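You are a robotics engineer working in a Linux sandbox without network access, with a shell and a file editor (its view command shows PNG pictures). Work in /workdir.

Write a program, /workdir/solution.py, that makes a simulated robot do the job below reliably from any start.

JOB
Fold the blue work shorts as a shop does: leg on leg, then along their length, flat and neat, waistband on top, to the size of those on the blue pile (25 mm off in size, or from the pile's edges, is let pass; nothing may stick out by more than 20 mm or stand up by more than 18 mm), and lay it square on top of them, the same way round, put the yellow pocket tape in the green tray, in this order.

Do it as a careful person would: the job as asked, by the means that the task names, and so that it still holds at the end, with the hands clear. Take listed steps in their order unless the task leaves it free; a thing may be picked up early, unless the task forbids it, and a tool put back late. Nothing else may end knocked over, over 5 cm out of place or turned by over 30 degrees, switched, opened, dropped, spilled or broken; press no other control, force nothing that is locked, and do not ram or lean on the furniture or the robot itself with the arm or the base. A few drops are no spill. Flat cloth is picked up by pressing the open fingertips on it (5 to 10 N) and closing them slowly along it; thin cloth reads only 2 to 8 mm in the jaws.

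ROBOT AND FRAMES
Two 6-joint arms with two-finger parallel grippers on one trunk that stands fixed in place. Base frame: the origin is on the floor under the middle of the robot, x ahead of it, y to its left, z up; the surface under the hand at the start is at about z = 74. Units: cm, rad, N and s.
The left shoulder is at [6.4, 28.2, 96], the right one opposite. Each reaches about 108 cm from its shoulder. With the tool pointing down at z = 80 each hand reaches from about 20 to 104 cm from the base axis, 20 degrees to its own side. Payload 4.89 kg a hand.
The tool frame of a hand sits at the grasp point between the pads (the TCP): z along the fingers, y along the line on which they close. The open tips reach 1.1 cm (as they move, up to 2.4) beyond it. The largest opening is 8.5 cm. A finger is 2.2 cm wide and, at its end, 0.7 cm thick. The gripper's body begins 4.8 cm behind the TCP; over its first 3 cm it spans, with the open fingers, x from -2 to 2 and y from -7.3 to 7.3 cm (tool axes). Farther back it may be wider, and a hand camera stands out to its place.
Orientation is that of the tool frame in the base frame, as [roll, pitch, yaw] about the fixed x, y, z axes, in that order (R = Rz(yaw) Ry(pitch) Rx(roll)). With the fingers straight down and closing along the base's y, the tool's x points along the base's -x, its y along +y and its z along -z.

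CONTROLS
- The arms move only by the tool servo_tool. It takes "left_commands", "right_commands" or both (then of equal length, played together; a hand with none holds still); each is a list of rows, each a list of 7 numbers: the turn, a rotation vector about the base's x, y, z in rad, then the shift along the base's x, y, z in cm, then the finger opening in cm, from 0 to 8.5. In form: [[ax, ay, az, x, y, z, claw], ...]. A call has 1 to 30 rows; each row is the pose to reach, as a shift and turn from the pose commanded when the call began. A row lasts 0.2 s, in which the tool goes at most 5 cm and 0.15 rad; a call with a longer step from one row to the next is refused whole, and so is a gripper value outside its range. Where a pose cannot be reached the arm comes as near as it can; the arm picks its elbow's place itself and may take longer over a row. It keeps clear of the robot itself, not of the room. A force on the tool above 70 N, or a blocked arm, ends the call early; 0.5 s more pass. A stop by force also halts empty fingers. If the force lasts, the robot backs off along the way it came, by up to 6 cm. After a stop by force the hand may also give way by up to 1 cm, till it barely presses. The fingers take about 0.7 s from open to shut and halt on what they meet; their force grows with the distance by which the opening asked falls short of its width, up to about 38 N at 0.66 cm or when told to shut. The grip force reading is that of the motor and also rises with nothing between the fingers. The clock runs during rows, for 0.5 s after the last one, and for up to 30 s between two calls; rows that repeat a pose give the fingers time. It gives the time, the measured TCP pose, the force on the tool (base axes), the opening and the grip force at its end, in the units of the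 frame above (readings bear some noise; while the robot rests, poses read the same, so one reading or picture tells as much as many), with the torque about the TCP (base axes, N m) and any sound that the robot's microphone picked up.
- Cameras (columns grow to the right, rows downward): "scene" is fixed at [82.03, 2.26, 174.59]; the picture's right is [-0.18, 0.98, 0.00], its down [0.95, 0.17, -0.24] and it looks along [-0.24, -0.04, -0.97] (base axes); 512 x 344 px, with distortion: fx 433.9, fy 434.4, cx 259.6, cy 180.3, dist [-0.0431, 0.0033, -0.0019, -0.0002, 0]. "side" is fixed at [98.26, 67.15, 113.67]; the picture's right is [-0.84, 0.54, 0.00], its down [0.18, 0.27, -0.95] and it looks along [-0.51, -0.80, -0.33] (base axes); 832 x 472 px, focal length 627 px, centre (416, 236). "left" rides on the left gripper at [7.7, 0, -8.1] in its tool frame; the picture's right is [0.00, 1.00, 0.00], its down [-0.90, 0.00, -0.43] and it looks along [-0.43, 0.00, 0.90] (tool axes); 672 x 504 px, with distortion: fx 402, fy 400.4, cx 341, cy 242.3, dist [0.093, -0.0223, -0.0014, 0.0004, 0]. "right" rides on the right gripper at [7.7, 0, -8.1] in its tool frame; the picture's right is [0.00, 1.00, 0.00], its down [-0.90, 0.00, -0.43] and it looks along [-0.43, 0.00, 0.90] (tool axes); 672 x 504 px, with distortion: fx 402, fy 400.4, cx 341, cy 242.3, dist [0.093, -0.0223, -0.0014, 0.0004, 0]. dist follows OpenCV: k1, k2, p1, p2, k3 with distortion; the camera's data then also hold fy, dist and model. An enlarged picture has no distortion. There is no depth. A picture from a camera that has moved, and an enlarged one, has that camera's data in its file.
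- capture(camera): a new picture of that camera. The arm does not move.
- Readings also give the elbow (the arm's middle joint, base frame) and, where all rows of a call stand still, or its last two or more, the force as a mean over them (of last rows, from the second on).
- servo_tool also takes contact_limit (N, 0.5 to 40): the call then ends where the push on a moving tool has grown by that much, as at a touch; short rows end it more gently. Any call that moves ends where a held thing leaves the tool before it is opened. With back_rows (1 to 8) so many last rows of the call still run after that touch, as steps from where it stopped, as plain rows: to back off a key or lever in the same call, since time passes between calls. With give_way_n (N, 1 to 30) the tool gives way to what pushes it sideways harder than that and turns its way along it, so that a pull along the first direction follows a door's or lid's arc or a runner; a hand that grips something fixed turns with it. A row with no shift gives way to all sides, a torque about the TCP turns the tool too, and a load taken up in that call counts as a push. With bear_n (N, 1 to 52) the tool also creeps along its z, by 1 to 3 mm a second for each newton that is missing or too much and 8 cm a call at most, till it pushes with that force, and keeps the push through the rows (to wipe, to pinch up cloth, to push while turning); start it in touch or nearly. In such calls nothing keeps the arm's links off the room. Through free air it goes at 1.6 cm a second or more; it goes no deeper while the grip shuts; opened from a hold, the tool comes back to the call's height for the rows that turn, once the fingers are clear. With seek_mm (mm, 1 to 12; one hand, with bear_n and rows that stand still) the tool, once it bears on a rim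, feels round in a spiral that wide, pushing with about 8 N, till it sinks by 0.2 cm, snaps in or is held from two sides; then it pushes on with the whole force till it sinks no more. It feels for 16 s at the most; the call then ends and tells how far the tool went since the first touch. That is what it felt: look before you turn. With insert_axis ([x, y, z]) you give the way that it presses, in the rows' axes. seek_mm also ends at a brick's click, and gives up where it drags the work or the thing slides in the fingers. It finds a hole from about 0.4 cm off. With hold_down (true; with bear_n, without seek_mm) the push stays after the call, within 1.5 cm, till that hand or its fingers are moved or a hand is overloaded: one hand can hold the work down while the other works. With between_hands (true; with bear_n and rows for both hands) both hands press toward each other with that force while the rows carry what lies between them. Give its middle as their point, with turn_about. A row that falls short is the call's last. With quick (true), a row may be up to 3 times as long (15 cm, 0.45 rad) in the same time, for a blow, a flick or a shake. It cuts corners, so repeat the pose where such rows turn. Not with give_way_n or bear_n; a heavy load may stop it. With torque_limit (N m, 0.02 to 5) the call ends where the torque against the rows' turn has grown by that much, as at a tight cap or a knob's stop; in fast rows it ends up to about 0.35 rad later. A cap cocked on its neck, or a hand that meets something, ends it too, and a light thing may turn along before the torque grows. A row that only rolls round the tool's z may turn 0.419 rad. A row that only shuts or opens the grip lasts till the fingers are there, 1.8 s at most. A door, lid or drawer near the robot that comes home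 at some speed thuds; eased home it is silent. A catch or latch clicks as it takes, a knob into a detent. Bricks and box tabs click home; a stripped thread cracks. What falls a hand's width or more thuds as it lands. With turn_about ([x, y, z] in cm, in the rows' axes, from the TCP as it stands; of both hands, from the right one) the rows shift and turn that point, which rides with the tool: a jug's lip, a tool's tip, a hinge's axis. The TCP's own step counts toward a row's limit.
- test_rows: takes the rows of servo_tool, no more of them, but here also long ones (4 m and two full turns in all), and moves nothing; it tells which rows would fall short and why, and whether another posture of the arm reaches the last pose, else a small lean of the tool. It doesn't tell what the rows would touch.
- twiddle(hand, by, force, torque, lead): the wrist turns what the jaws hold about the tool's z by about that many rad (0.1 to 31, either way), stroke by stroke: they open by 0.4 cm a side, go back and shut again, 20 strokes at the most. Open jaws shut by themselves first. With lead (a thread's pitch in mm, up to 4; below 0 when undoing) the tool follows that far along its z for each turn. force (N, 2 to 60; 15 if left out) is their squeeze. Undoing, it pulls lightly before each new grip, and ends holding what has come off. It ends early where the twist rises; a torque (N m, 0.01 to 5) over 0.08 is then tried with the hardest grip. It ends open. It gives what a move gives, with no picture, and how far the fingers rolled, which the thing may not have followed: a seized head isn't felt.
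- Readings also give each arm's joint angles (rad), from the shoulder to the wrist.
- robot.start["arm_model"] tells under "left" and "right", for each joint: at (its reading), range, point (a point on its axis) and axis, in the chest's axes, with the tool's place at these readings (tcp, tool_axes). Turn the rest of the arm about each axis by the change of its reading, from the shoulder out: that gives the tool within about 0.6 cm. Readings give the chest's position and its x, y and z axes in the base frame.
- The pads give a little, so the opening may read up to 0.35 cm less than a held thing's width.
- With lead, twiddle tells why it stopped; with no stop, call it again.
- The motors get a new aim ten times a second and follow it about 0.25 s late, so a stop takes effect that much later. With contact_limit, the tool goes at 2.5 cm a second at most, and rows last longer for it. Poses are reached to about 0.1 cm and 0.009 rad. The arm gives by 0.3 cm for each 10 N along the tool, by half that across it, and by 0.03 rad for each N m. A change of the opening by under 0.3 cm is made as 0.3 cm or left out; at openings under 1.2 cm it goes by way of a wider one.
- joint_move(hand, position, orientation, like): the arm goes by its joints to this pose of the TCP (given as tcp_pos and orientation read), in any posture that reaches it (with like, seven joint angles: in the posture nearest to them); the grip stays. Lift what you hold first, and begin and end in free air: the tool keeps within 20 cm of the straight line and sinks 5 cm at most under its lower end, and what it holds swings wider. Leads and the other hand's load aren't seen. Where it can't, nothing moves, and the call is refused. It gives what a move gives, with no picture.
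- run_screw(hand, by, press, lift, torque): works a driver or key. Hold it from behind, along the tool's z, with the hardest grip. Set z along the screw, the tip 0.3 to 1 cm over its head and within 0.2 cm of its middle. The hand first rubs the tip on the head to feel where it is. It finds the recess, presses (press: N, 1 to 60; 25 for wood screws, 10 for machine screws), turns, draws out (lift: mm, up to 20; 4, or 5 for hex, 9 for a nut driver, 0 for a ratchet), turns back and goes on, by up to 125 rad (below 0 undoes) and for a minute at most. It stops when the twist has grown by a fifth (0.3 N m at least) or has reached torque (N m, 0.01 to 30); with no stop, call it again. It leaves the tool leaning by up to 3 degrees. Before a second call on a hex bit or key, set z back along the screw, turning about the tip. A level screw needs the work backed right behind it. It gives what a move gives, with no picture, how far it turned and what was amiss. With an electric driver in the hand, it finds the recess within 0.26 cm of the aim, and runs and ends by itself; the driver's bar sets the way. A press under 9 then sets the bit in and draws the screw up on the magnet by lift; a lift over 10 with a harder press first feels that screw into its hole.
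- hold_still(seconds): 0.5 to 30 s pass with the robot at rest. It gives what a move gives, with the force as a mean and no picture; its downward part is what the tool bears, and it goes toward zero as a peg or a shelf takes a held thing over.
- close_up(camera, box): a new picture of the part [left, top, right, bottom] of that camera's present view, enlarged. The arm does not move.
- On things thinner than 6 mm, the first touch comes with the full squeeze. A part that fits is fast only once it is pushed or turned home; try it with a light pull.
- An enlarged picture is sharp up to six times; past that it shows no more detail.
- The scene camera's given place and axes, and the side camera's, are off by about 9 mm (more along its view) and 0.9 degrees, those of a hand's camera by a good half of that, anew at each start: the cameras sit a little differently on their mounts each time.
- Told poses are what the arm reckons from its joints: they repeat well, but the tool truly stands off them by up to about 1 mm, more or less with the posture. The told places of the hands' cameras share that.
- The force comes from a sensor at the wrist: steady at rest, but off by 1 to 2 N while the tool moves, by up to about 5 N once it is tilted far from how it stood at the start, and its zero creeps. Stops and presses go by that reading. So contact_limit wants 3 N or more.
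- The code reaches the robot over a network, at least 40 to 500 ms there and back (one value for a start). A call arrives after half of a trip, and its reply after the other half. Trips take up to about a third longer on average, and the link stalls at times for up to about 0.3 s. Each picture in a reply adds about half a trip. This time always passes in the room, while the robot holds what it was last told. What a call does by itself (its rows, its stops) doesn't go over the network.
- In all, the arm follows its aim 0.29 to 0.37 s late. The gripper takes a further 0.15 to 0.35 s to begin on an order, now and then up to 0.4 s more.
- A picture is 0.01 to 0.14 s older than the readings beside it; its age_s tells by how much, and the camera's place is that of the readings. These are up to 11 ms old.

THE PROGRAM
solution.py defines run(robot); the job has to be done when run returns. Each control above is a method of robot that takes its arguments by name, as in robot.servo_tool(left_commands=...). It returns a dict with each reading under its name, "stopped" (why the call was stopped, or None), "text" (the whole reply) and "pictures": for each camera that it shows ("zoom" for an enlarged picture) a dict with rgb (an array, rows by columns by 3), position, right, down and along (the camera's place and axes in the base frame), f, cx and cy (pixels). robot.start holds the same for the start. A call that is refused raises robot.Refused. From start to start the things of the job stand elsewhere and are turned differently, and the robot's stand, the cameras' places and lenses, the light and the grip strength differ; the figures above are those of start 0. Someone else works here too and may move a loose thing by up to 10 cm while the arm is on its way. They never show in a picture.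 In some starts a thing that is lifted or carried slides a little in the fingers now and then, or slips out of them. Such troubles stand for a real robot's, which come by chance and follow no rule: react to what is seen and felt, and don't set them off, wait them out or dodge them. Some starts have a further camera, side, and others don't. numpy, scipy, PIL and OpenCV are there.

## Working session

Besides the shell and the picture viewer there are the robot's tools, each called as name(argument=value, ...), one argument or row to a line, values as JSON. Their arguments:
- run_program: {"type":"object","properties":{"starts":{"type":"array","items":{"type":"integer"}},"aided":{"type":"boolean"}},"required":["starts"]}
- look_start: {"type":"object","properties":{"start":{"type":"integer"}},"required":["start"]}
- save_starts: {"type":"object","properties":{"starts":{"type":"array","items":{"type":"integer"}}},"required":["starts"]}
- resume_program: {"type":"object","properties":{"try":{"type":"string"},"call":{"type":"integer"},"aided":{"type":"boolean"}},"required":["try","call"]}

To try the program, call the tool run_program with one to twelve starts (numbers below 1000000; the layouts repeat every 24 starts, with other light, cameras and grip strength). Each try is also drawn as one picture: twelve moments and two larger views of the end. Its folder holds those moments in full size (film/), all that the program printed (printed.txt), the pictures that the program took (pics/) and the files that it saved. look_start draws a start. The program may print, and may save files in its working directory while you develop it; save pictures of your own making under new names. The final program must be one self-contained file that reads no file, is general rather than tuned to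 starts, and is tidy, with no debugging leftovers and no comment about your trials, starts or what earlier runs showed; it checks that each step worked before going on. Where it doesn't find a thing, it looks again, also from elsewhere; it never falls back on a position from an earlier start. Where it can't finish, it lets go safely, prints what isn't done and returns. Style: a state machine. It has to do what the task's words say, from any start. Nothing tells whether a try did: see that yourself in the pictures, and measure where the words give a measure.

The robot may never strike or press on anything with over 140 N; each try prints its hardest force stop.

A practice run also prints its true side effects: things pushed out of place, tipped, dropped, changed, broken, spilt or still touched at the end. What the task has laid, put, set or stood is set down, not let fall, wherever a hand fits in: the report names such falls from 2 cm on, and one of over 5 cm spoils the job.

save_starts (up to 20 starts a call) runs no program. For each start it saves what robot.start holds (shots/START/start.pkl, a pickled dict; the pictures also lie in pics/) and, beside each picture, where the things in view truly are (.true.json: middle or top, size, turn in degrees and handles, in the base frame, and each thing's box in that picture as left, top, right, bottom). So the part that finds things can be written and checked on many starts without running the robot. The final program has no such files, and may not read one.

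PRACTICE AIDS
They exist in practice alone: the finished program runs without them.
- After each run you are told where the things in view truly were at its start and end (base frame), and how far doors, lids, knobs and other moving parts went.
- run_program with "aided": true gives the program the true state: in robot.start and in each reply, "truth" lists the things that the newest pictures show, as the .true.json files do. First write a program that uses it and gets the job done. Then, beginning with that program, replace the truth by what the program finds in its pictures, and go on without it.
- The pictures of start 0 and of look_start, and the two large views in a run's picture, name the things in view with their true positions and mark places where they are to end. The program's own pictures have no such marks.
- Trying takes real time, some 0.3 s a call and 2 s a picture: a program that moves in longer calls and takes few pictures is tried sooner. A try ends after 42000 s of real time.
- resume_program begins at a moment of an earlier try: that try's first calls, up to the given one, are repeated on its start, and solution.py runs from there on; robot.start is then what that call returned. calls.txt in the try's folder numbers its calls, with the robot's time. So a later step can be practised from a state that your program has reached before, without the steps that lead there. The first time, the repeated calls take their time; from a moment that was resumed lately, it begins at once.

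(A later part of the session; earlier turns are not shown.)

```bash
cd /workdir; cat dev/core.py
```

```text
"""Folds the work shorts onto their pile, then puts the pocket tape in the tray.

Lengths are in cm and angles in degrees, in the robot's base frame.
"""
from collections import Counter, namedtuple
from enum import Enum, auto
from itertools import combinations, product

import cv2
import numpy as np
from scipy.ndimage import gaussian_filter1d, map_coordinates
from scipy.optimize import least_squares
from scipy.spatial.transform import Rotation

HANDS = ("left", "right")
SIDE = {"left": 1.0, "right": -1.0}
OTHER = {"left": "right", "right": "left"}
TABLE_Z = 74.0
UP = np.array([0.0, 0.0, 1.0])
DOWN = np.diag([-1.0, 1.0, -1.0])
WIDE = 8.5
FINGERTIP = 2.4

WAIST, BAND, SEAM, RISE, HIP, LENGTH = 37.6, 4.0, 23.0, 28.7, 27.3, 46.5
HALF_SHORTS = np.array([(0.0, 0.0), (0.0, WAIST / 2), (-27.0, HIP), (-LENGTH, 29.7), (-LENGTH, 5.5), (-RISE, 0.0)])
TAPE_LABEL_Z = TABLE_Z + 2.6
TAPE_GRIP_Z = TABLE_Z + 2.5
TRAY_MIDDLE_Z = TABLE_Z + 1.2
TRAY_OUTLINE = np.array([(-7.0, -4.3), (7.0, -4.3), (7.0, 4.3), (-7.0, 4.3)])
PILE_SIZE = np.array([26.9, 30.6])
PILE_TOP = TABLE_Z + 3.2
PILE_OUTLINE = np.array([(0.0, -0.2), (26.9, 0.0), (26.9, 19.0), (23.0, 19.0), (19.4, 21.2), (19.4, 28.8),
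                         (18.0, 28.9), (17.9, 30.4), (4.0, 29.0), (0.0, 27.3)])


# ---------------------------------------------------------------- geometry

def first(items):
    """The first item that is there, or None."""
    return next((item for item in items if item is not None), None)


def unit(v):
    v = np.asarray(v, float)
    return v / max(np.linalg.norm(v), 1e-9)


def dist(a, b):
    return float(np.linalg.norm(np.asarray(a, float) - b))


def mix(a, b, share):
    return a + share * (b - a)


def heading(v):
    return float(np.degrees(np.arctan2(v[1], v[0])))


def direction(degrees):
    return np.array([np.cos(np.radians(degrees)), np.sin(np.radians(degrees))])


def left_of(v):
    return np.array([-v[1], v[0]])


def wrap(degrees, period=360.0):
    return (degrees + period / 2) % period - period / 2


def at(xy, z):
    return np.array([xy[0], xy[1], z], float)


def turn(axis, degrees):
    return Rotation.from_rotvec(unit(axis) * np.radians(degrees)).as_matrix()


def tool(yaw, tilt=0.0, towards=None):
    """Fingers down and turned by yaw, then their tips swung by tilt towards a heading."""
    axis = at(-left_of(direction(yaw if towards is None else towards)), 0.0)
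    return turn(axis, tilt) @ turn(UP, yaw) @ DOWN


class Arm:
    """Closed-form reach and link positions of one arm."""

    OFFSET, UPPER, FORE, WRIST, TOOL = 13.3, 42.5, 39.2, 10.0, 24.2

    def __init__(self, start, hand):
        self.side = SIDE[hand]
        self.base = np.add(start["arm_model"][hand]["point"][0], start["chest position"])

    def azimuth(self, pos):
        d = np.asarray(pos[:2], float) - self.base[:2]
        return heading(d) + self.side * np.degrees(np.arcsin(self.OFFSET / max(np.linalg.norm(d), 14.0)))

    def wrist(self, pos, rot):
        centre = pos - self.TOOL * rot[:, 2]
        normal = at(left_of(direction(self.azimuth(centre))), 0.0)
        axis = unit(np.cross(rot[:, 2], normal))
        return centre, normal, axis, centre - self.WRIST * axis + self.side * self.OFFSET * normal

    def roll(self, pose):
        """How far the last joint is turned from the middle of its range."""
        axis = self.wrist(pose.pos, pose.rot)[2]
        return heading((-axis @ pose.rot[:, 0], axis @ pose.rot[:, 1]))

    def reaches(self, pos, rot, spare=1.5):
        _, normal, axis, wrist = self.wrist(pos, rot)
        return (17.0 < dist(wrist, self.base) < self.UPPER + self.FORE - spare
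                and abs(normal @ rot[:, 2]) < 0.9 and axis @ rot[:, 0] < 0.9)

    def leaning(self, tip, rot):
        """The pose with the shut fingertips at tip, swung outward from rot as little as the reach asks."""
        axis = at(-left_of(direction(self.azimuth(tip))), 0.0)
        for tilt in np.arange(0.0, 100.0, 2.5):
            leaned = turn(axis, tilt) @ rot
            if leaned[2, 2] < 0.2 and self.reaches(tip - FINGERTIP * leaned[:, 2], leaned):
                return Pose(tip - FINGERTIP * leaned[:, 2], leaned)
        return None

    def spheres(self, pos, rot):
        """Centres and radii of balls that cover the arm and its hand."""
        centre, normal, axis, wrist = self.wrist(pos, rot)
        line, span = unit(wrist - self.base), dist(wrist, self.base)
        along = (self.UPPER ** 2 - self.FORE ** 2 + span ** 2) / (2 * span)
        elbow = self.base + along * line + np.sqrt(max(self.UPPER ** 2 - along ** 2, 0)) * np.cross(line, normal)
        inward = -self.side * self.OFFSET * normal
        links = [(self.base + inward, elbow + inward, 7.5), (elbow + inward, elbow, 7.5), (elbow, wrist, 6.5),
                 (wrist, wrist + inward, 6.5), (wrist + inward - 3 * axis, centre, 6.5),
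                 (centre - 3 * rot[:, 2], pos - 12 * rot[:, 2], 6.0),
                 (pos + rot @ [0, -5, -7], pos + rot @ [0, 5, -7], 4.0),
                 (pos + rot @ [0, -4, -1], pos + rot @ [0, 4, -1], 3.0),
                 (pos + rot @ [4, 0, -12], pos + rot @ [8, 0, -9], 4.0)]
        parts = [np.linspace([*a, r], [*b, r], int(dist(a, b) / 3) + 2) for a, b, r in links]
        return np.vstack(parts)


# ---------------------------------------------------------------- motion

class Trouble(Exception):
    """A step did not go as planned; the state machine decides how to go on."""


class Pose(namedtuple("Pose", "pos rot grip", defaults=(None, None, None))):

    @property
    def tip(self):
        return self.pos + FINGERTIP * self.rot[:, 2]


class Move:
    """Rows of 0.2 s for one or both hands, put together leg by leg and then played."""

    def __init__(self, body):
        self.body = body
        self.rows = [dict(body.aim)]
        self.hands = set()

    def end(self, hand):
        return self.rows[-1][hand]

    def to(self, goals, step=4.5, rows=1, smooth=False):
        """A straight leg to the goals; what a goal leaves out stays as it is."""
        legs = {}
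        for hand, goal in goals.items():
            start = self.end(hand)
            shift = np.zeros(3) if goal.pos is None else goal.pos - start.pos
            spin = np.zeros(3) if goal.rot is None else Rotation.from_matrix(goal.rot @ start.rot.T).as_rotvec()
            legs[hand] = start, shift, spin, 0.0 if goal.grip is None else goal.grip - start.grip
            rows = max(rows, np.linalg.norm(shift) / step, np.linalg.norm(spin) / (0.03 * max(step, 4.5)))
        count = int(np.ceil(rows * (1.5 if smooth else 1.0) - 1e-6))
        for s in np.arange(1, count + 1) / count:
            s = s * s * (3 - 2 * s) if smooth else s
            self.rows.append({**self.rows[-1], **{
                hand: Pose(start.pos + s * shift, Rotation.from_rotvec(s * spin).as_matrix() @ start.rot, start.grip + s * widen)
                for hand, (start, shift, spin, widen) in legs.items()}})
        self.hands.update(goals)
        return self

    def shift(self, hands, by, grip=None, **pace):
        return self.to({h: Pose(self.end(h).pos + by, None, grip) for h in hands}, **pace)

    def wait(self, hands, rows, grip=None):
        """Stays in place but for a hair's breadth, as rows that stand still would each wait for the fingers."""
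        for row in range(rows):
            self.to({h: Pose(self.end(h).pos + (0.05 * (-1) ** row, 0.0, 0.0), None,
                             None if grip is None else mix(self.end(h).grip, grip, 1 / (rows - row))) for h in hands})
        return self

    def run(self, **options):
        stopped = self.play(**options)
        if stopped:
            raise Trouble(stopped)

    def play(self, **options):
        """Returns why the robot stopped early, or None."""
        body, todo = self.body, self.rows[1:]
        while todo:
            rows = {h: np.array([self.command(body.aim[h], row[h]) for row in todo[:30]]) for h in self.hands}
            turned = np.max([np.linalg.norm(r[:, :3], axis=1) for r in rows.values()], axis=0)
            count = max(int(np.cumprod(turned < 2.0).sum()), 1)
            steps = np.vstack([np.diff(r[:count], axis=0, prepend=0.0) for r in rows.values()])
            quick = np.linalg.norm(steps[:, 3:6], axis=1).max() > 4.98 or np.linalg.norm(steps[:, :3], axis=1).max() > 0.149
            commands = {h + "_commands": np.round(r[:count], 4).tolist() for h, r in rows.items()}
            body.state = body.robot.servo_tool(**commands, **options, **({"quick": True} if quick else {}))
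            last, todo = todo[count - 1], todo[count:]
            for hand in self.hands:
                body.aim[hand] = Pose(body.pos(hand), body.rot(hand), last[hand].grip)
            if body.state["stopped"]:
                return body.state["stopped"]
            if any(dist(body.pos(h), last[h].pos) > 2.5 or dist(body.rot(h), last[h].rot) > 0.12 for h in self.hands):
                return "an arm fell short"
        return None

    @staticmethod
    def command(base, pose):
        return [*Rotation.from_matrix(pose.rot @ base.rot.T).as_rotvec(), *(pose.pos - base.pos), np.clip(pose.grip, 0.0, WIDE)]


class Body:
    """The robot's two hands: where they are, and what they see."""

    CAMERA = np.array([7.7, 0.0, -8.1])
    SIGHT = 21.0

    def __init__(self, robot):
        self.robot = robot
        self.state = robot.start
        self.arm = {h: Arm(robot.start, h) for h in HANDS}
        self.mounting = {h: np.zeros(6) for h in HANDS}
        self.aim = {h: Pose(self.pos(h), self.rot(h), WIDE if self.opening(h) > 1.6 else 0.0) for h in HANDS}

    def pos(self, hand):
        return np.array(self.state[hand + "_tcp_pos"], float)

    def rot(self, hand):
        return Rotation.from_euler("xyz", self.state[hand + "_orientation"]).as_matrix()

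    def opening(self, hand):
        return self.state[hand + "_opening"]

    def move(self):
        return Move(self)

    def gap(self, poses):
        """The least distance between the two arms."""
        a, b = (self.arm[h].spheres(poses[h].pos, poses[h].rot) for h in HANDS)
        return float((np.linalg.norm(a[:, None, :3] - b[:, :3], axis=2) - a[:, None, 3] - b[:, 3]).min())

    def viewpoint(self, hand, target, distance, yaw=None, least=0.0):
        """The most upright pose from which the camera sees a place on the table clear of the fingers."""
        arm = self.arm[hand]
        azimuth = arm.azimuth(target)
        side = at(left_of(direction(azimuth if yaw is None else yaw)), 0.0)
        for slant in np.radians(np.arange(least, 70.0, 4.0)):
            sight = at(np.sin(slant) * direction(azimuth), -np.cos(slant))
            y = unit(side - (side @ sight) * sight)
            z = turn(y, self.SIGHT) @ sight
            rot = np.column_stack([np.cross(y, z), y, z])
            pos = at(target, TABLE_Z) - distance * sight - rot @ self.CAMERA
            if arm.reaches(pos, rot):
                return Pose(pos, rot, WIDE)
        raise Trouble("no view of that place")

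    def capture(self, camera):
        """A picture, with the parts that the robot itself hides marked."""
        pic = dict(self.robot.capture(camera=camera)["pictures"][camera], camera=camera)
        pic["hidden"] = robot_mask(pic, camera, {h: (self.arm[h], self.pos(h), self.rot(h), self.opening(h)) for h in HANDS})
        return remounted(pic, self.mounting.get(camera, np.zeros(6)))


# ---------------------------------------------------------------- pictures

def camera_axes(pic):
    return np.array([pic["right"], pic["down"], pic["along"]], float).T


def remounted(pic, error):
    """The picture with its camera shifted and turned by the error, in the camera's own axes."""
    axes = camera_axes(pic)
    right, down, along = (axes @ Rotation.from_rotvec(error[3:], degrees=True).as_matrix()).T
    return {**pic, "position": pic["position"] + axes @ error[:3], "right": right, "down": down, "along": along}


def mounting_error(sightings):
    """The camera's error that makes its sightings of one mark agree, and the worst miss that is left."""
    def misses(x):
        found = []
        for pic, point in sightings:
            moved = remounted(pic, x[:6])
            ray = camera_axes(moved) @ camera_axes(pic).T @ (point - pic["position"])
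            found.append((moved["position"] + ray * (point[2] - moved["position"][2]) / ray[2])[:2] - x[6:])
        return np.ravel(found)

    fit = least_squares(lambda x: np.r_[misses(x) / 0.15, x[:6] / 0.5], np.r_[np.zeros(6), sightings[-1][1][:2]]).x
    return fit[:6], np.abs(misses(fit)).max()


def project(pic, points):
    d = np.asarray(points, np.float32) - np.float32(pic["position"])
    depth = d @ np.float32(pic["along"])
    safe = np.maximum(depth, 0.5)
    x, y = d @ np.float32(pic["right"]) / safe, d @ np.float32(pic["down"]) / safe
    k1, k2, p1, p2, _ = pic.get("dist", np.zeros(5))
    r2 = np.minimum(x * x + y * y, 1.5)
    gain = 1 + r2 * (k1 + r2 * k2)
    u = pic["cx"] + pic["f"] * (x * gain + 2 * p1 * x * y + p2 * (r2 + 2 * x * x))
    v = pic["cy"] + pic.get("fy", pic["f"]) * (y * gain + 2 * p2 * x * y + p1 * (r2 + 2 * y * y))
    return np.stack([u, v], -1).astype(np.float32), depth


def robot_mask(pic, camera, hands):
    mask = np.zeros(pic["rgb"].shape[:2], np.uint8)
    for hand, (arm, pos, rot, opening) in hands.items():
        if hand == camera:
            for side in (-1, 1):
                inner = opening / 2 - 0.25
                finger = [(x, side * y, z) for x in (-1.4, 1.4) for y, z in
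                          ((inner, 2.5 - 0.017 * opening ** 2), (inner + 1.5, 2.5 - 0.017 * opening ** 2),
                           (inner + 3.6, -3.5), (inner - 0.6, -5.0), (inner + 3.6, -5.0))]
                pixels, _ = project(pic, pos + np.array(finger) @ rot.T)
                cv2.fillConvexPoly(mask, cv2.convexHull(pixels.astype(np.int32)), 1)
        else:
            balls = arm.spheres(pos, rot)
            for pixel, depth, radius in zip(*project(pic, balls[:, :3]), balls[:, 3]):
                if depth > 8.0:
                    cv2.circle(mask, (int(pixel[0]), int(pixel[1])), int(1.15 * pic["f"] * radius / depth), 1, -1)
    return mask.astype(bool)


class Grid:
    """Square cells over the table's plane: columns run along x, rows along y."""

    CELL = 0.25
    ORIGIN = np.array([5.0, -80.0])
    SHAPE = (660, 540)
    XY = ORIGIN + CELL * np.dstack(np.meshgrid(np.arange(SHAPE[1]), np.arange(SHAPE[0])))

    @classmethod
    def cells(cls, xy):
        return np.round((np.asarray(xy) - cls.ORIGIN) / cls.CELL).astype(np.int32)

    @classmethod
    def fill(cls, polygon):
        return cv2.fillPoly(np.zeros(cls.SHAPE, np.uint8), [cls.cells(polygon)], 1).astype(bool)

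    @classmethod
    def read(cls, image, xy):
        c = cls.cells(xy)
        return image[np.clip(c[..., 1], 0, cls.SHAPE[0] - 1), np.clip(c[..., 0], 0, cls.SHAPE[1] - 1)]

    @classmethod
    def sample(cls, image, xy):
        cells = (np.reshape(xy, (-1, 2)) - cls.ORIGIN) / cls.CELL
< truncated lines 358-395 >
...s."""

    def __init__(self, pic, z=TABLE_Z, table=None):
        pixels, depth = project(pic, np.dstack([Grid.XY, np.full(Grid.SHAPE, z)]))
        rgb = cv2.remap(pic["rgb"], pixels, None, cv2.INTER_LINEAR)
        free = np.uint8(~pic["hidden"])
        free[:2] = free[-2:] = free[:, :2] = free[:, -2:] = 0
        self.seen = cv2.remap(free, pixels, None, cv2.INTER_NEAREST).astype(bool) & (depth > 1.0)
        colour = np.log(cv2.GaussianBlur(rgb.astype(np.float32), (0, 0), 0.8) + 3.0)
        where = self.seen if table is None else self.seen & table
        samples = colour[where][::7] if where.sum() > 700 else colour.reshape(-1, 3)[::7]
        warm = 2 * samples[:, 0] - samples[:, 2]
        white = np.median(samples[warm >= np.percentile(warm, 85)], axis=0)
        colour -= white
        self.light = colour[..., 0]
        self.green = colour[..., 1] - colour[..., 0]
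        self.blue = colour[..., 2] - colour[..., 0]
        grey = np.log(cv2.GaussianBlur(pic["rgb"].astype(np.float32).sum(2), (0, 0), 0.7) + 10.0)
        self.grey = cv2.GaussianBlur(cv2.remap(grey, pixels, None, cv2.INTER_LINEAR), (0, 0), 0.8)

    def table(self):
        return self.seen & (self.light > -0.42) & (np.abs(self.blue) < 0.12) & (np.abs(self.green) < 0.07)

    def cloth(self):
        return (self.seen & (self.blue - 0.2 * self.light > 0.3) & (self.blue > -0.1) & (self.light < -0.3)
                & (self.green < 0.72 * self.blue + 0.08))

    def yellow(self):
        return self.seen & (self.blue < -0.55) & (self.green < 0.1) & (self.green > -0.4) & (self.light > -0.9)

    def tray(self):
        return self.seen & (self.green > 0.4) & (self.green - self.blue > 0.3)


def cloth_in(views):
    """Cells that some view shows as cloth and none as bare table."""
    return np.any([v.cloth() for v in views], axis=0) & ~np.any([v.table() for v in views], axis=0)


def best_span(values):
    """First and last index of the run with the largest sum."""
    total = np.r_[0.0, np.cumsum(values)]
    last = int(np.argmax(total - np.minimum.accumulate(total)))
    return int(np.argmin(total[:last + 1])), last


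class Table:
    """The rectangle of the table top; inward points from its near edge to its far edge."""

    def __init__(self, views):
        votes = np.zeros(Grid.SHAPE, np.float32)
        for v in views:
            plain = v.table()
            votes += np.where(plain, np.clip(1.4 + 5 * v.light, -0.3, 1), np.where(v.cloth() | v.tray(), -0.05, -1.0)) * v.seen
        votes = np.clip(votes, -1, 1) - 0.02
        parts = Grid.blobs(Grid.morph(votes > 0.5, cv2.MORPH_OPEN, 1.5), 1500.0)
        if not parts:
            raise Trouble("the table is not in view")
        (cx, cy), (w, h), angle = cv2.minAreaRect(Grid.outline(parts[0]).astype(np.float32))
        angle += 90.0 if w > h else 0.0
        angle += 180.0 if direction(angle) @ (cx, cy) < 0 else 0.0
        fits = [self.fit(votes, np.array([cx, cy]), angle + change) for change in np.arange(-6.0, 6.1, 1.0)]
        _, self.yaw, self.middle, self.half = max(fits, key=lambda f: f[0])
        self.yaw = wrap(self.yaw)
        self.inward = direction(self.yaw)
        self.across = left_of(self.inward)
        self.mask = self.clearance(Grid.XY) > 0.0

    @staticmethod
    def fit(votes, middle, yaw):
        steps = np.arange(-80.0, 80.0, 0.5)
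        axes = np.array([direction(yaw), left_of(direction(yaw))])
        cut = Grid.read(votes, middle + steps[:, None, None] * axes[0] + steps[None, :, None] * axes[1])
        rows, cols = (130, 190), (90, 230)
        for _ in range(3):
            rows = best_span(cut[:, cols[0]:cols[1]].sum(1))
            cols = best_span(cut[rows[0]:rows[1]].sum(0))
        spans = np.array([rows, cols]) * 0.5 - 80.25
        return cut[rows[0]:rows[1], cols[0]:cols[1]].sum(), yaw, middle + spans.mean(1) @ axes, np.diff(spans)[:, 0] / 2

    def clearance(self, xy):
        """How far a point lies inside the nearest edge."""
        d = np.asarray(xy) - self.middle
        return np.minimum(self.half[0] - np.abs(d @ self.inward), self.half[1] - np.abs(d @ self.across))


def inward_at(mask, point, radius=5.0):
    inside = Grid.XY[mask]
    return unit(inside[np.linalg.norm(inside - point, axis=1) < radius].mean(0) - point)


def corners(mask, radius=4.0):
    """Convex corners of an outline, the sharpest first, as (tip, inward direction, opening angle)."""
    size = 2 * int(radius / Grid.CELL) + 1
    disc = cv2.getStructuringElement(cv2.MORPH_ELLIPSE, (size, size)).astype(np.float32)
    line = Grid.outline(mask)
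    angle = 360.0 * Grid.read(cv2.filter2D(mask.astype(np.float32), -1, disc / disc.sum()), line)
    found = []
    for k in np.argsort(angle):
        if angle[k] > 150.0:
            break
        if all(dist(line[k], tip) > 1.5 * radius for tip, _, _ in found):
            found.append((line[k], inward_at(mask, line[k]), float(angle[k])))
    return found


class Frame:
    """Axes of a thing on the table: a runs along its length, b to the right of that."""

    def __init__(self, origin, yaw):
        self.origin, self.yaw = np.asarray(origin, float), yaw
        self.a = direction(yaw)
        self.b = -left_of(self.a)

    def place(self, ab):
        return self.origin + np.asarray(ab, float) @ np.array([self.a, self.b])

    def local(self, xy):
        return (np.asarray(xy) - self.origin) @ np.array([self.a, self.b]).T

    def moved(self, ab):
        return Frame(self.place(ab), self.yaw)

    def along(self, points, weights=None):
        """The frame shifted sideways and turned so that its a axis runs through the points."""
        slope, offset = np.polyfit(*self.local(points).T, 1, w=weights)
        return Frame(self.place((0.0, offset)), self.yaw - np.degrees(np.arctan(slope)))


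def patch(a_range, b_range, count=8):
    return np.array([(a, b) for a in np.linspace(*a_range, count) for b in np.linspace(*b_range, count)])


def line_between(start, end, spacing=0.5):
    return np.linspace(start, end, int(dist(start, end) / spacing) + 2)


def along_outline(polygon, spacing=1.0):
    return np.vstack([line_between(p, q, spacing)[:-1] for p, q in zip(polygon, np.roll(polygon, -1, axis=0))])


def whole_part(view, mask, table, least, most):
    """The largest part of the mask on the table, if its area is right and all of it is in the picture."""
    parts = Grid.blobs(Grid.morph(mask & (table.clearance(Grid.XY) > -1.0), cv2.MORPH_CLOSE, 0.5), least)
    return next((part for part in parts if Grid.area(part) < most and view.seen[Grid.morph(part, cv2.MORPH_DILATE, 0.5)].all()), None)


def find_tape(pic, table):
    view = TopView(pic, TAPE_LABEL_Z, table.mask)
    part = whole_part(view, view.yellow(), table, 8.0, 50.0)
    if part is None:
        return None
    label = part & (view.light < -0.7) & (view.blue > -0.3)
    return Frame(Grid.XY[label if Grid.area(label) > 2.0 else part].mean(0), table.yaw)


def find_tray(pic, table):
    view = TopView(pic, TRAY_MIDDLE_Z, table.mask)
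    part = whole_part(view, view.tray(), table, 70.0, 250.0)
    if part is None:
        return None
    middle, (w, h), angle = cv2.minAreaRect(Grid.outline(part).astype(np.float32))
    return Frame(middle, angle + (90.0 if h > w else 0.0))


def find_pile(pics, table):
    """The pile's frame, from the corner where its fold meets its straight side."""
    views = [TopView(pic, PILE_TOP - 0.6, table.mask) for pic in pics]
    cloth = Grid.morph(cloth_in(views) & (table.clearance(Grid.XY) > -2.0), cv2.MORPH_CLOSE, 0.5)
    votes = (cloth.astype(np.float32) - (np.any([v.table() for v in views], axis=0) & ~cloth))[::4, ::4]
    middle, best = PILE_SIZE / 2, (-np.inf,)
    for yaw in range(0, 360, 6):
        shape = np.round(Frame((25, 25), yaw).place(PILE_OUTLINE - middle) * 16).astype(np.int32)
        inside = cv2.fillPoly(np.zeros((51, 51), np.uint8), [shape], 1, shift=4)
        ring = cv2.dilate(inside, np.ones((5, 5), np.uint8)) - inside
        score = cv2.filter2D(votes, -1, (inside / inside.sum() - ring / ring.sum()).astype(np.float32) / 2)
        cell = np.unravel_index(np.argmax(score), score.shape)
        best = max(best, (score[cell], yaw, *Grid.XY[::4, ::4][cell]))
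    if best[0] < 0.7:
        return None
    outside, rim = Grid.outside(cloth), along_outline(PILE_OUTLINE) - middle
    start = np.array(best[1:])
    fit = least_squares(lambda p: outside(Frame(p[1:] + start[1:] - 10.0, p[0] + start[0] - 10.0).place(rim)), [10.0] * 3,
                        loss="cauchy", f_scale=0.5, diff_step=0.01).x + start - 10.0
    return Frame(fit[1:], wrap(fit[0])).moved(-middle)


Waist = namedtuple("Waist", "seam grips whole")


class Shorts:
    """The shorts as they lie on the table, seen from above."""

    def __init__(self, views, mask):
        self.views, self.mask = views, mask
        self.outside = Grid.outside(mask)
        self.middle = Grid.XY[mask].mean(0)
        self.area = Grid.area(mask)
        self.seen = np.any([view.seen for view in views], axis=0)

    def all_in_view(self, table):
        rim = Grid.morph(self.mask, cv2.MORPH_DILATE, 1.0) & ~self.mask & table.mask
        return bool(rim.any() and self.seen[rim].mean() > 0.95)

    def edge(self, start, way, most):
        """How far one goes from start before leaving the cloth."""
        steps = np.arange(0.0, most, 0.1)
        inside = self.outside(start + steps[:, None] * way) < 0.0
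        return most if inside.all() else float(steps[np.argmin(inside)])

    def trace(self, course, stray):
        """Follows a stitched line that keeps within stray of the course; gives its points and how plain each is."""
        along = np.gradient(course, axis=0)
        across = along[:, ::-1] * (-1.0, 1.0) / np.maximum(np.linalg.norm(along, axis=1, keepdims=True), 1e-9)
        strip = course[:, None] + np.arange(-stray - 0.5, stray + 0.51, 0.25)[:, None] * across[:, None]
        gain = 0.0
        for view in self.views:
            grey = Grid.sample(view.grey, strip)
            valley = np.minimum(grey[:, :-4], grey[:, 4:]) - grey[:, 2:-2]
            faint = np.maximum(grey[:, :-4], grey[:, 4:]) - grey[:, 2:-2] < 0.2
            gain = np.maximum(gain, np.clip((valley - 0.008) / 0.018, 0.0, 1.4) * faint * Grid.read(view.seen, strip[:, 2:-2]))
        gain *= self.outside(strip[:, 2:-2]) < -0.9
        total, steps = gain[0], []
        for row in gain[1:]:
            ways = np.array([np.r_[-np.inf, total[:-1]] - 0.3, total, np.r_[total[1:], -np.inf] - 0.3])
            total = ways.max(0) + row
            steps.append(ways.argmax(0) - 1)
        path = [int(total.argmax())]
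        for step in steps[::-1]:
            path.insert(0, path[0] + step[path[0]])
        index = np.arange(len(gain))
        return strip[index, np.add(path, 2)], np.minimum(gain[index, path], 1.0)

    def waist(self):
        """The waistband, if its line and the centre seam that meets it are in view."""
        core = Grid.depth(self.mask) > BAND + 0.4
        if Grid.area(core) < 100.0:
            return None
        course = gaussian_filter1d(Grid.outline(core), 6.0, axis=0, mode="wrap")[::2]
        points, plain = self.trace(np.vstack([course, course[:70]]), 2.0)
        for _ in range(4):
            first, last = best_span(plain - 0.6)
            if last - first < 20:
                return None
            band = points[first:last]
            plain[np.isin(np.arange(len(plain)) % len(course), np.arange(first, last) % len(course))] = 0.0
            frame = Frame(band[len(band) // 2], heading(band[-4] - band[3]) + 90.0)
            if self.outside(frame.place((3.0, 0.0))) < self.outside(frame.place((-3.0, 0.0))):
                frame = Frame(frame.origin, frame.yaw + 180.0)
            seam, sure = self.trace(line_between(*frame.place([(-3.0, 0.0), (-17.0, 0.0)])), dist(band[0], band[-1]) / 2 + 4.0)
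            if sure.mean() > 0.7:
                frame = frame.along(seam, sure)
                frame = frame.moved((frame.local(band[np.argmin(np.abs(frame.local(band)[:, 1]))])[0], 0.0))
                halves = [self.band_half(frame, side) for side in (-1.0, 1.0)]
                if all(halves) and dist(halves[0][0], halves[1][0]) > 19.0:
                    return Waist(self.seam(frame), [half[:2] for half in halves], all(half[2] for half in halves))
        return None

    def band_half(self, frame, side):
        """A place on the band's line to one side of the seam, the way to the band's edge there, and if that is its corner."""
        points, plain = self.trace(line_between(frame.origin, frame.place((0.0, side * WAIST / 2))), 6.0)
        last = int(np.argmax(np.cumsum(plain - 0.45)))
        if last < 14 or abs(frame.local(points[2])[0]) > 1.5:
            return None
        way = unit(points[last - 2] - points[max(last - 18, 0)])
        outward = side * left_of(way)
        start = points[last - 6]
        run = self.edge(start + 1.2 * outward, way, 10.0)
        length = dist(start, frame.origin) + run
        length = length if length < WAIST / 2 + 2.0 else min(dist(points[last], frame.origin) + 0.7, WAIST / 2)
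        if length > 15.5:
            return start + (length - dist(start, frame.origin) - 2.2) * way, outward, True
        return points[int(np.clip(4.0 * length - 42.0, 6, last - 4))], outward, False

    def seam(self, frame):
        """Both ends of the centre seam, at the band's line and at the crotch, if all of it lies open."""
        points, plain = self.trace(line_between(*frame.place([(-1.0, 0.0), (2.0 - SEAM, 0.0)])), 3.0)
        if plain.mean() < 0.6 or plain[-12:].mean() < 0.4:
            return None
        top = frame.along(points[:14], plain[:14] + 0.01).origin
        end = frame.along(points[-14:], plain[-14:] + 0.01).moved((4.0 - SEAM, 0.0))
        crotch = end.place((-self.edge(end.origin, -end.a, 10.0), 0.0))
        return (top, crotch) if -2.5 < dist(top, crotch) - SEAM < 3.5 else None

    def doubled(self, guess):
        """The frame at the waist's end of the fold of shorts that lie leg on leg."""
        frame = guess
        for _ in range(2):
            starts = frame.place([(a, 10.0) for a in np.arange(-26.0, -3.9, 1.0)])
            frame = frame.along([start - self.edge(start, -frame.b, 16.0) * frame.b for start in starts])
        ahead = np.median([self.edge(frame.place((-10.0, b)), frame.a, 18.0) for b in np.arange(2.0, 14.0)])
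        return frame.moved((ahead - 10.0, 0.0))

    def covers(self, polygon, table, margin):
        """The share of a shape, but for a margin and what lies off the table, that is cloth."""
        core = (Grid.depth(Grid.fill(polygon)) > margin) & (table.clearance(Grid.XY) > 2.0) & self.seen
        return float(self.mask[core].mean()) if core.any() else 0.0

    def beyond(self, polygon):
        """How far the cloth sticks out of a shape."""
        return float(Grid.depth(~Grid.fill(polygon))[self.mask].max())
```

```bash
cd /workdir; sed -n 352,400p dev/core.py
```

```text
        c = cls.cells(xy)
        return image[np.clip(c[..., 1], 0, cls.SHAPE[0] - 1), np.clip(c[..., 0], 0, cls.SHAPE[1] - 1)]

    @classmethod
    def sample(cls, image, xy):
        cells = (np.reshape(xy, (-1, 2)) - cls.ORIGIN) / cls.CELL
        return map_coordinates(image, cells.T[::-1], order=1, mode="nearest").reshape(np.shape(xy)[:-1])

    @classmethod
    def morph(cls, mask, operation, radius):
        size = 2 * int(round(radius / cls.CELL)) + 1
        disc = cv2.getStructuringElement(cv2.MORPH_ELLIPSE, (size, size))
        return cv2.morphologyEx(mask.astype(np.uint8), operation, disc).astype(bool)

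    @classmethod
    def depth(cls, mask):
        """How far each cell lies inside the mask."""
        return cls.CELL * cv2.distanceTransform(mask.astype(np.uint8), cv2.DIST_L2, 5)

    @classmethod
    def outside(cls, mask):
        """A function that gives how far points lie outside the mask; inside, it is below zero."""
        field = cls.depth(~mask) - cls.depth(mask)
        return lambda xy: cls.sample(field, xy)

    @classmethod
    def area(cls, mask):
        return float(mask.sum()) * cls.CELL ** 2

    @classmethod
    def blobs(cls, mask, least):
        """Connected parts of at least that area, the largest first, with their holes filled."""
        found, _ = cv2.findContours(mask.astype(np.uint8), cv2.RETR_EXTERNAL, cv2.CHAIN_APPROX_SIMPLE)
        found = sorted((c for c in found if cv2.contourArea(c) * cls.CELL ** 2 >= least), key=cv2.contourArea, reverse=True)
        return [cv2.fillPoly(np.zeros(cls.SHAPE, np.uint8), [c], 1).astype(bool) for c in found]

    @classmethod
    def outline(cls, mask):
        found, _ = cv2.findContours(mask.astype(np.uint8), cv2.RETR_EXTERNAL, cv2.CHAIN_APPROX_NONE)
        return cls.ORIGIN + cls.CELL * max(found, key=cv2.contourArea)[:, 0]


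class TopView:
    """A picture laid onto a level plane, with its colours taken relative to the table's."""

    def __init__(self, pic, z=TABLE_Z, table=None):
        pixels, depth = project(pic, np.dstack([Grid.XY, np.full(Grid.SHAPE, z)]))
        rgb = cv2.remap(pic["rgb"], pixels, None, cv2.INTER_LINEAR)
        free = np.uint8(~pic["hidden"])
```

```bash
cd /workdir; sed -n 1,380p dev/job.py
```

```text
# ---------------------------------------------------------------- the table

class Scene:
    """What is known of the table and of the things on it, and where there is room."""

    def __init__(self, arm):
        self.arm = arm
        self.table = self.pile = self.tray = self.tape = None

    def take_stock(self, pics):
        """Tells whether the pictures show all the things."""
        self.pile = find_pile(pics, self.table)
        self.tray = first(find_tray(pic, self.table) for pic in pics[::-1])
        self.tape = first(find_tape(pic, self.table) for pic in pics[::-1])
        return all((self.pile, self.tray, self.tape))

    def pile_mask(self):
        return Grid.fill(self.pile.place(PILE_OUTLINE))

    def tray_mask(self):
        return Grid.fill(self.tray.place(TRAY_OUTLINE))

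    def shorts(self, pics):
        views = [TopView(pic, TABLE_Z + 0.7, self.table.mask) for pic in pics]
        cloth = cloth_in(views) & (self.table.clearance(Grid.XY) > -0.5) & ~Grid.morph(self.pile_mask(), cv2.MORPH_DILATE, 2.0)
        parts = Grid.blobs(Grid.morph(Grid.morph(cloth, cv2.MORPH_CLOSE, 0.5), cv2.MORPH_OPEN, 0.5), 100.0)
        return Shorts(views, parts[0]) if parts else None

    def parking_place(self, shorts):
        """Free table within both hands' reach, as far to the pile's side as can be."""
        places = Grid.XY[::2, ::2].reshape(-1, 2)
        free = (self.table.clearance(places) > 5.0) & (Grid.outside(self.pile_mask() | self.tray_mask())(places) > 7.0)
        free &= (shorts.outside(places) > 8.0) & ((places - self.tray.origin) @ self.table.across > 0.0)
        for arm in self.arm.values():
            free &= np.linalg.norm(places - arm.base[:2], axis=1) < 89.0
        return places[free][np.argmin(places[free] @ (self.table.across + 0.5 * self.table.inward))] if free.any() else None

    def best_frame(self, yaws, lies, sweeps, reaches, liking):
        """The frame in which cloth lies on free table, sweeps over no thing and is within the hands' reach."""
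        origins = Grid.XY[::8, ::8].reshape(-1, 2)
        origins = origins[(self.table.clearance(origins) > 2.0) & (origins[:, 0] < 106.0)]
        pile = Grid.morph(self.pile_mask(), cv2.MORPH_DILATE, 2.5)
        loose = Grid.morph(self.tray_mask(), cv2.MORPH_DILATE, 2.5) | (np.linalg.norm(Grid.XY - self.tape.origin, axis=2) < 6.0)
        taken, fragile = (self.table.clearance(Grid.XY) < 1.0) + 3.0 * (pile | loose), np.where(loose, 1.0, 0.1 * pile)
        best = (np.inf,)
        for yaw in yaws:
            frame = Frame((0.0, 0.0), yaw)
            cost = liking(origins, yaw) + 400.0 * Grid.read(fragile, origins[:, None] + frame.place(sweeps)).mean(1)
            for points, weight in lies:
                cost += weight * Grid.read(taken, origins[:, None] + frame.place(points)).mean(1)
            for hand, point, limit, weight in reaches:
                over = np.linalg.norm(origins + frame.place(point) - self.arm[hand].base[:2], axis=1) - limit
                cost += weight * (np.maximum(over, 0.0) + 0.08 * np.maximum(over + 10.0, 0.0))
            best = min(best, (cost.min(), yaw, *origins[np.argmin(cost)]))
        return Frame(best[2:], best[1])

    def place_to_spread(self):
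        """At the middle of the edge that the hands hold, with the cloth ahead of it."""
        shape = patch((0.0, 38.0), (-28.0, 28.0), 9)
        ends = [(h, (ahead, -26.0 * SIDE[h]), limit, weight) for h in HANDS for ahead, limit, weight in ((0.0, 93.0, 3.0), (41.0, 99.0, 0.4))]
        return self.best_frame(self.table.yaw + np.arange(-15.0, 46.0, 15.0), [(shape, 150.0), (patch((-2.5, 0.0), (-26.0, 26.0), 4), 40.0)],
                               shape, ends, lambda o, yaw: 0.05 * (abs(yaw) + np.abs(o[:, 1])) + 0.3 * np.maximum(44.0 - o[:, 0], 0.0))

    def place_to_open_out(self):
        """At the middle of the waist, with the legs towards the robot."""
        return self.best_frame(np.arange(-45.0, 21.0, 5.0), [(patch((-33.0, 1.0), (-22.0, 22.0)), 200.0), (patch((-45.0, -33.0), (-22.0, 22.0)), 6.0)],
                               patch((-70.0, 1.0), (-25.0, 25.0), 14),
                               [("left", (0.0, -16.0), 101.0, 3.0), ("right", (0.0, 16.0), 103.0, 3.0), ("right", (-26.0, 0.0), 92.0, 3.0)],
                               lambda o, yaw: 0.1 * abs(yaw - 5.0) + 0.15 * np.maximum(80.0 - o[:, 0], 0.0))

    def place_to_double(self, waist_hand, droop):
        """At the waist's end of the fold, with the waist's hand on its own side of the other."""
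        shape, side = along_outline(HALF_SHORTS, 3.0), SIDE[waist_hand]
        return self.best_frame(side * np.arange(5.0, 56.0, 5.0), [(patch((-32.0, -22.0), (0.0, 29.0), 6), 300.0), (shape, 60.0)],
                               np.vstack([shape + trail * direction(90.0 + droop) for trail in (0.0, 8.0, 16.0)]),
                               [(waist_hand, (0.0, 0.0), 100.0, 3.0), (OTHER[waist_hand], (-SEAM, 2.0), 97.0, 3.0), ("right", (-27.0, 25.0), 94.0, 3.0)],
                               lambda o, yaw: 0.15 * abs(side * yaw - 20.0) + 0.15 * np.maximum(80.0 - o[:, 0], 0.0))


# ---------------------------------------------------------------- handling

Pinch = namedtuple("Pinch", "cost yaw pose")


class Hands:
    """The handling steps that the job is made of."""

    CLEAR_Z = TABLE_Z + 14.0
    NEAREST = 34.0
    LEAST_GAP = -3.5

    def __init__(self, body):
        self.body, self.arm = body, body.arm
        self.twist = {h: -90.0 for h in HANDS}

    def above(self, hand, pose, height):
        """The pose raised, and drawn in as far as the reach asks."""
        pos = pose.pos + height * UP
        inward = at(unit((self.arm[hand].base - pos)[:2]), 0.0)
        for _ in range(12):
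            if not self.arm[hand].reaches(pos, pose.rot):
                pos = pos + inward
        return pose._replace(pos=pos)

    def travel(self, goals, move=None):
        """Free hands go to the goals clear of the table; an idle hand makes way."""
        move = move or self.body.move()
        for idle in set(HANDS) - set(goals) - set(self.holding()):
            if self.body.gap({**goals, idle: move.end(idle)}) < 8.0:
                goals = {**goals, idle: Pose(np.array([44.0, 46.0 * SIDE[idle], 116.0]), DOWN, WIDE)}
        low = {h: self.above(h, move.end(h), self.CLEAR_Z - move.end(h).pos[2]) for h in goals if move.end(h).pos[2] < self.CLEAR_Z - 2.0}
        if low:
            move.to(low, step=6.0)
        wound = {h: Pose(None, turn(move.end(h).rot[:, 2], -self.arm[h].roll(move.end(h))) @ move.end(h).rot) for h, goal in goals.items()
                 if abs(self.arm[h].roll(goal) - self.arm[h].roll(move.end(h))) > 140.0}
        return (move.to(wound, step=12.0) if wound else move).to(goals, step=10.0)

    def look(self, goals):
        self.travel(goals).wait(goals, 1).run()
        return [self.body.capture(hand) for hand in goals]

    def look_at(self, places, distance):
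        """Pictures of a place for each hand, taken together where the arms leave each other room."""
        goals = {h: self.body.viewpoint(h, xy, distance) for h, xy in places.items()}
        if len(goals) == 2 and self.body.gap(goals) < 0.0:
            return [self.look({h: goal})[0] for h, goal in goals.items()]
        return self.look(goals)

    def look_over(self, centre, distance):
        return self.look({h: self.body.viewpoint(h, centre + (0.0, 15.0 * SIDE[h]), distance, 0.0) for h in HANDS})

    # -- the tape

    def tape_pose(self, hand, xy, yaw, z):
        """Fingers round the tape, closing across the heading yaw."""
        arm, pos = self.arm[hand], at(xy, z)
        yaw = arm.azimuth(pos) + wrap(yaw - arm.azimuth(pos), 180.0)
        return first(Pose(pos, rot) for rot in (tool(yaw, tilt, arm.azimuth(pos)) for tilt in range(0, 31, 5)) if arm.reaches(pos, rot))

    def take_tape(self, hand, xy, yaw):
        pose = self.tape_pose(hand, xy, yaw, TAPE_GRIP_Z)
        if not pose:
            raise Trouble("the tape is out of reach")
        self.travel({hand: self.above(hand, pose, 9.0)._replace(grip=WIDE)}).to({hand: self.above(hand, pose, 4.5)}, step=3.0).run()
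        self.body.move().to({hand: pose}, step=1.0).run(contact_limit=8.0)
        self.body.move().to({hand: Pose(grip=3.8)}).run()
        self.check_tape(hand)

    def has_tape(self, hand):
        return self.body.aim[hand].grip == 3.8 and self.body.opening(hand) > 4.3

    def check_tape(self, hand):
        if not self.has_tape(hand):
            raise Trouble("the tape is not in the fingers")

    def carry_tape(self, hand, corners_of_way, yaw, things):
        """Carries the tape just over the table, rising only over the things in its way."""
        way = [self.body.pos(hand)[:2], *corners_of_way]
        route = np.vstack([line_between(p, q, 4.0)[1:] for p, q in zip(way, way[1:])])
        heights = np.clip(9.0 - Grid.outside(things)(np.vstack([way[:1], route])), 1.4, 10.0)
        move = self.body.move().shift([hand], heights[0] * UP, step=3.0)
        for xy, height in zip(route, heights[1:]):
            pose = self.tape_pose(hand, xy, yaw, TAPE_GRIP_Z + height)
            if not pose:
                raise Trouble("the tape's way is out of reach")
            move.to({hand: pose}, step=6.0)
        return move

    def set_tape_down(self, hand):
        """Lowers the tape till it touches, then opens."""
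        drop = self.body.pos(hand)[2] - TAPE_GRIP_Z
        self.body.move().shift([hand], -(drop + 0.1) * UP, step=0.6).play(contact_limit=4.0)
        self.body.move().shift([hand], 0.1 * UP, grip=self.body.opening(hand) + 1.4).wait([hand], 3).shift([hand], 6.0 * UP, step=3.0).run()

    # -- pinching cloth

    def pinch_options(self, hand, xy, yaw, slack=0, height=0.0, opening=4.5, leans=(0,)):
        """Open fingertips on the cloth at xy, closing across the heading yaw or nearly so."""
        arm, options = self.arm[hand], []
        azimuth, reach = arm.azimuth(xy), FINGERTIP - 0.017 * opening ** 2
        for change, least in product(range(-slack, slack + 1, 15), leans):
            turned = azimuth + wrap(yaw + change - azimuth, 180.0)
            for tilt in range(least, 51, 5):
                sin, cos = np.sin(np.radians(tilt)), np.cos(np.radians(tilt))
                pose = Pose(at(xy - (reach - 1.0) * sin * direction(turned), TABLE_Z + height + 0.6 + reach * cos + 0.9 * abs(sin)),
                            tool(turned, tilt), opening)
                if arm.reaches(pose.pos, pose.rot):
                    options.append(Pinch(abs(tilt) + 0.4 * abs(change), turned, pose))
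                    break
        return sorted(options, key=lambda option: option.cost)

    def pinch_pair(self, places, **manner):
        """The most upright pinches at two places and headings that leave room between the arms, with their cost."""
        options = [self.pinch_options(h, *places[h], **manner)[:5] for h in HANDS]
        rated = [(self.body.gap({"left": left.pose, "right": right.pose}), left, right) for left, right in product(*options)]
        return min(((left.cost + right.cost + 8.0 * max(-gap, 0.0), {"left": left, "right": right})
                    for gap, left, right in rated if gap > self.LEAST_GAP), key=lambda r: r[0], default=(np.inf, None))

    def note_twist(self, pinches):
        """Notes how the pinching hands stand to the line between both hands."""
        left, right = (pinches[h].pose.tip if h in pinches else self.tips()[h] for h in HANDS)
        self.twist.update({h: pinch.yaw - heading(left - right) for h, pinch in pinches.items()})

    def pinch(self, pinches, ease=0.0):
        """Pinches the cloth up; if a hand misses, the pinching hands let go again."""
        poses = {h: pinch.pose for h, pinch in pinches.items()}
        self.note_twist(pinches)
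        move = self.travel({h: self.above(h, pose, 11.0) for h, pose in poses.items()})
        move.to({h: self.above(h, pose, 2.5) for h, pose in poses.items()}, step=4.3).to(poses, rows=2).run()
        self.body.move().wait(poses, 3).wait(poses, 6, grip=0.0).wait(poses, 3).run(bear_n=7.0)
        middle = np.mean([pose.pos for pose in poses.values()], axis=0)
        self.body.move().to({h: self.above(h, pose._replace(pos=pose.pos + ease * unit(middle - pose.pos), grip=0.0), 4.0)
                             for h, pose in poses.items()}, step=2.0).run()
        if not set(poses) <= set(self.holding()):
            self.let_go(self.body.move().to({h: Pose(pose.pos + 0.5 * UP) for h, pose in poses.items()}), poses).run()
            raise Trouble("a pinch missed the cloth")

    def holding(self):
        return [h for h in HANDS if self.body.aim[h].grip == 0.0 and self.body.opening(h) > 0.09]

    def check_holds(self, hands=HANDS):
        if not set(hands) <= set(self.holding()):
            raise Trouble("the cloth slipped out")

    def let_go(self, move, hands, opening=3.0):
        """Opens, and draws the fingers back along themselves."""
        move.wait(hands, 2, grip=opening).wait(hands, 3)
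        return move.to({h: Pose(move.end(h).pos - 5.0 * move.end(h).rot[:, 2]) for h in hands}, step=2.5)

    # -- carrying cloth

    def tips(self):
        return {h: Pose(self.body.pos(h), self.body.rot(h)).tip for h in HANDS}

    def span(self):
        return dist(*self.tips().values())

    def held_at(self, hand, tip, yaw, lean=np.eye(3)):
        """The pose of a hand that holds cloth, turned with it as far as the wrist allows."""
        azimuth = self.arm[hand].azimuth(tip)
        return self.arm[hand].leaning(tip, lean @ tool(azimuth + np.clip(wrap(yaw - azimuth), -145.0, 145.0)))

    def pair(self, tips, roll=0.0):
        """Both hands with their fingertips there and rolled ahead round the line between them, or None if out of reach."""
        line, found = unit(tips["left"] - tips["right"]), None
        slope = np.degrees(np.arcsin(line[2]))
        for apart in range(0, 31, 6):
            poses = {h: self.held_at(h, tips[h], heading(line) + self.twist[h],
                                     turn(-line, roll) @ turn(np.cross(line, UP), slope - SIDE[h] * apart)) for h in HANDS}
            if not all(poses.values()):
                break
            found = poses
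            if self.body.gap(poses) > -1.5:
                break
        return found

    def abreast(self, frame, ahead, span, height, roll=0.0):
        return self.pair({h: at(frame.place((ahead, -SIDE[h] * span / 2)), TABLE_Z + height) for h in HANDS}, roll)

    def lift(self, move, height):
        """Raises both hands' fingertips straight up."""
        return move.to({h: self.arm[h].leaning(move.end(h).tip + height * UP, move.end(h).rot) or self.above(h, move.end(h), height) for h in HANDS})

    def carry(self, move, goals, step=5.0):
        """Takes both hands to the goals with an easy start and stop, keeping the cloth between them taut."""
        if not goals:
            raise Trouble("the arms cannot hold the cloth there")
        starts = {h: move.end(h) for h in HANDS}
        spins = {h: Rotation.from_matrix(goals[h].rot @ starts[h].rot.T).as_rotvec() for h in HANDS}
        middles = [(p["left"].tip + p["right"].tip) / 2 for p in (starts, goals)]
        lines = [p["left"].tip - p["right"].tip for p in (starts, goals)]
        rows = max(max(dist(starts[h].tip, goals[h].tip) / step, np.linalg.norm(spins[h]) / (0.035 * step)) for h in HANDS)
        for s in np.linspace(0.0, 1.0, int(1.5 * rows) + 3)[1:-1]:
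            s = s * s * (3 - 2 * s)
            half = unit(mix(*lines, s)) * mix(*np.linalg.norm(lines, axis=1), s) / 2
            poses = {h: self.arm[h].leaning(mix(*middles, s) + SIDE[h] * half, Rotation.from_rotvec(s * spins[h]).as_matrix() @ starts[h].rot)
                     for h in HANDS}
            if all(poses.values()):
                move.to(poses, step=12.0)
        return move.to(goals, step=12.0)

    def tighten(self, most):
        """Draws the hands apart till the cloth is taut; returns the span."""
        self.check_holds()
        tips = self.tips()
        half = unit(tips["left"] - tips["right"]) * max(most - self.span(), 1.0) / 2
        self.body.move().to({h: Pose(self.body.pos(h) + SIDE[h] * half) for h in HANDS}, step=1.0).play(contact_limit=4.0)
        self.check_holds()
        return self.span()

    def drape(self, ends, drag, depth, run, roll=0.0):
        """Poses that lay hanging cloth down by drawing it along the heading drag till the fingertips are at ends."""
        way = at(direction(drag), 0.0)
        lead = {h: ends[h] @ way - min(end @ way for end in ends.values()) for h in HANDS}
        most, path = max(lead.values()), []
        for left in np.linspace(1.0, 0.0, int(np.hypot(depth + most, run + most) / 4.6) + 2):
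            rise = {h: max(left * (depth + most) - most + lead[h], 0.0) for h in HANDS}
            path.append(self.pair({h: ends[h] + (rise[h] + 1.5) * UP - (rise[h] + left * (run - depth)) * way for h in HANDS},
                                  roll * max(1.0 - 3.0 * left, 0.0)))
        return path + [self.pair(ends, roll)]

    def longest_drape(self, ends, drag, depth, longest, roll=0.0):
        """The drape with the longest run that the arms can make."""
        for run, share in product(np.arange(longest, depth / 2, -3.0), (1.0, 0.5)):
            path = self.drape(ends, drag, depth, run, share * roll)
            if all(path) and all(p.tip[0] > self.NEAREST for p in path[0].values()) and min(map(self.body.gap, path[::-2])) > self.LEAST_GAP:
                return path
        return None

    def follow(self, move, path, step=7.0):
        if not (path and all(path)):
            raise Trouble("the arms cannot lay the cloth there")
        for poses in path:
            move.to(poses, step=step)
        return move


# ---------------------------------------------------------------- the job

class State(Enum):
    SURVEY = auto()
    CALIBRATE = auto()
    PARK_TAPE = auto()
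    INSPECT = auto()
    LIFT_HEAP = auto()
    TAKE_TAIL = auto()
    REGRIP = auto()
    SPREAD = auto()
    OPEN_OUT = auto()
    LEG_ON_LEG = auto()
    CHECK_LEGS = auto()
    FOLD = auto()
    STACK = auto()
    CHECK_STACK = auto()
    STOW_TAPE = auto()
    CHECK_TAPE = auto()
    DONE = auto()
    GIVE_UP = auto()


class Job:
    """The state machine: each state is the method of its name and returns the next state."""

    MOST_VISITS = 8
    LOOKOUTS = ((46.0, 27.0, 128.0, 0.0, -12.0), (58.0, 27.0, 134.0, 0.0, 18.0), (50.0, 48.0, 130.0, 25.0, 10.0), (72.0, 20.0, 130.0, 0.0, 25.0))
    SPREAD_HEIGHT = 41.0
    DROOP = 36.0
    FOLD_AT = 26.8
    INSET = 2.5
    HANG = 29.5
    DIRECT = True

    def __init__(self, robot):
        self.body = Body(robot)
        self.hands = Hands(self.body)
        self.scene = Scene(self.body.arm)
        self.visits = Counter()
        self.undone = ["fold the shorts and lay them on the pile", "put the tape in the tray"]
        self.overview = []
        self.where = self.shorts = self.waist = self.seam = self.laid = self.doubled = None

    def run(self):
        state = State.SURVEY
        while state not in (State.DONE, State.GIVE_UP):
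            self.visits[state] += 1
            try:
                state = self.step(state) if self.visits[state] <= self.MOST_VISITS else State.GIVE_UP
            except (Trouble, self.body.robot.Refused) as trouble:
                print(f"{state.name}: {trouble}")
                state = self.after_trouble(state)
        if state is State.GIVE_UP:
            self.put_down()
        for task in self.undone:
            print("Not done:", task)

    def step(self, state):
        return getattr(self, state.name.lower())()
```

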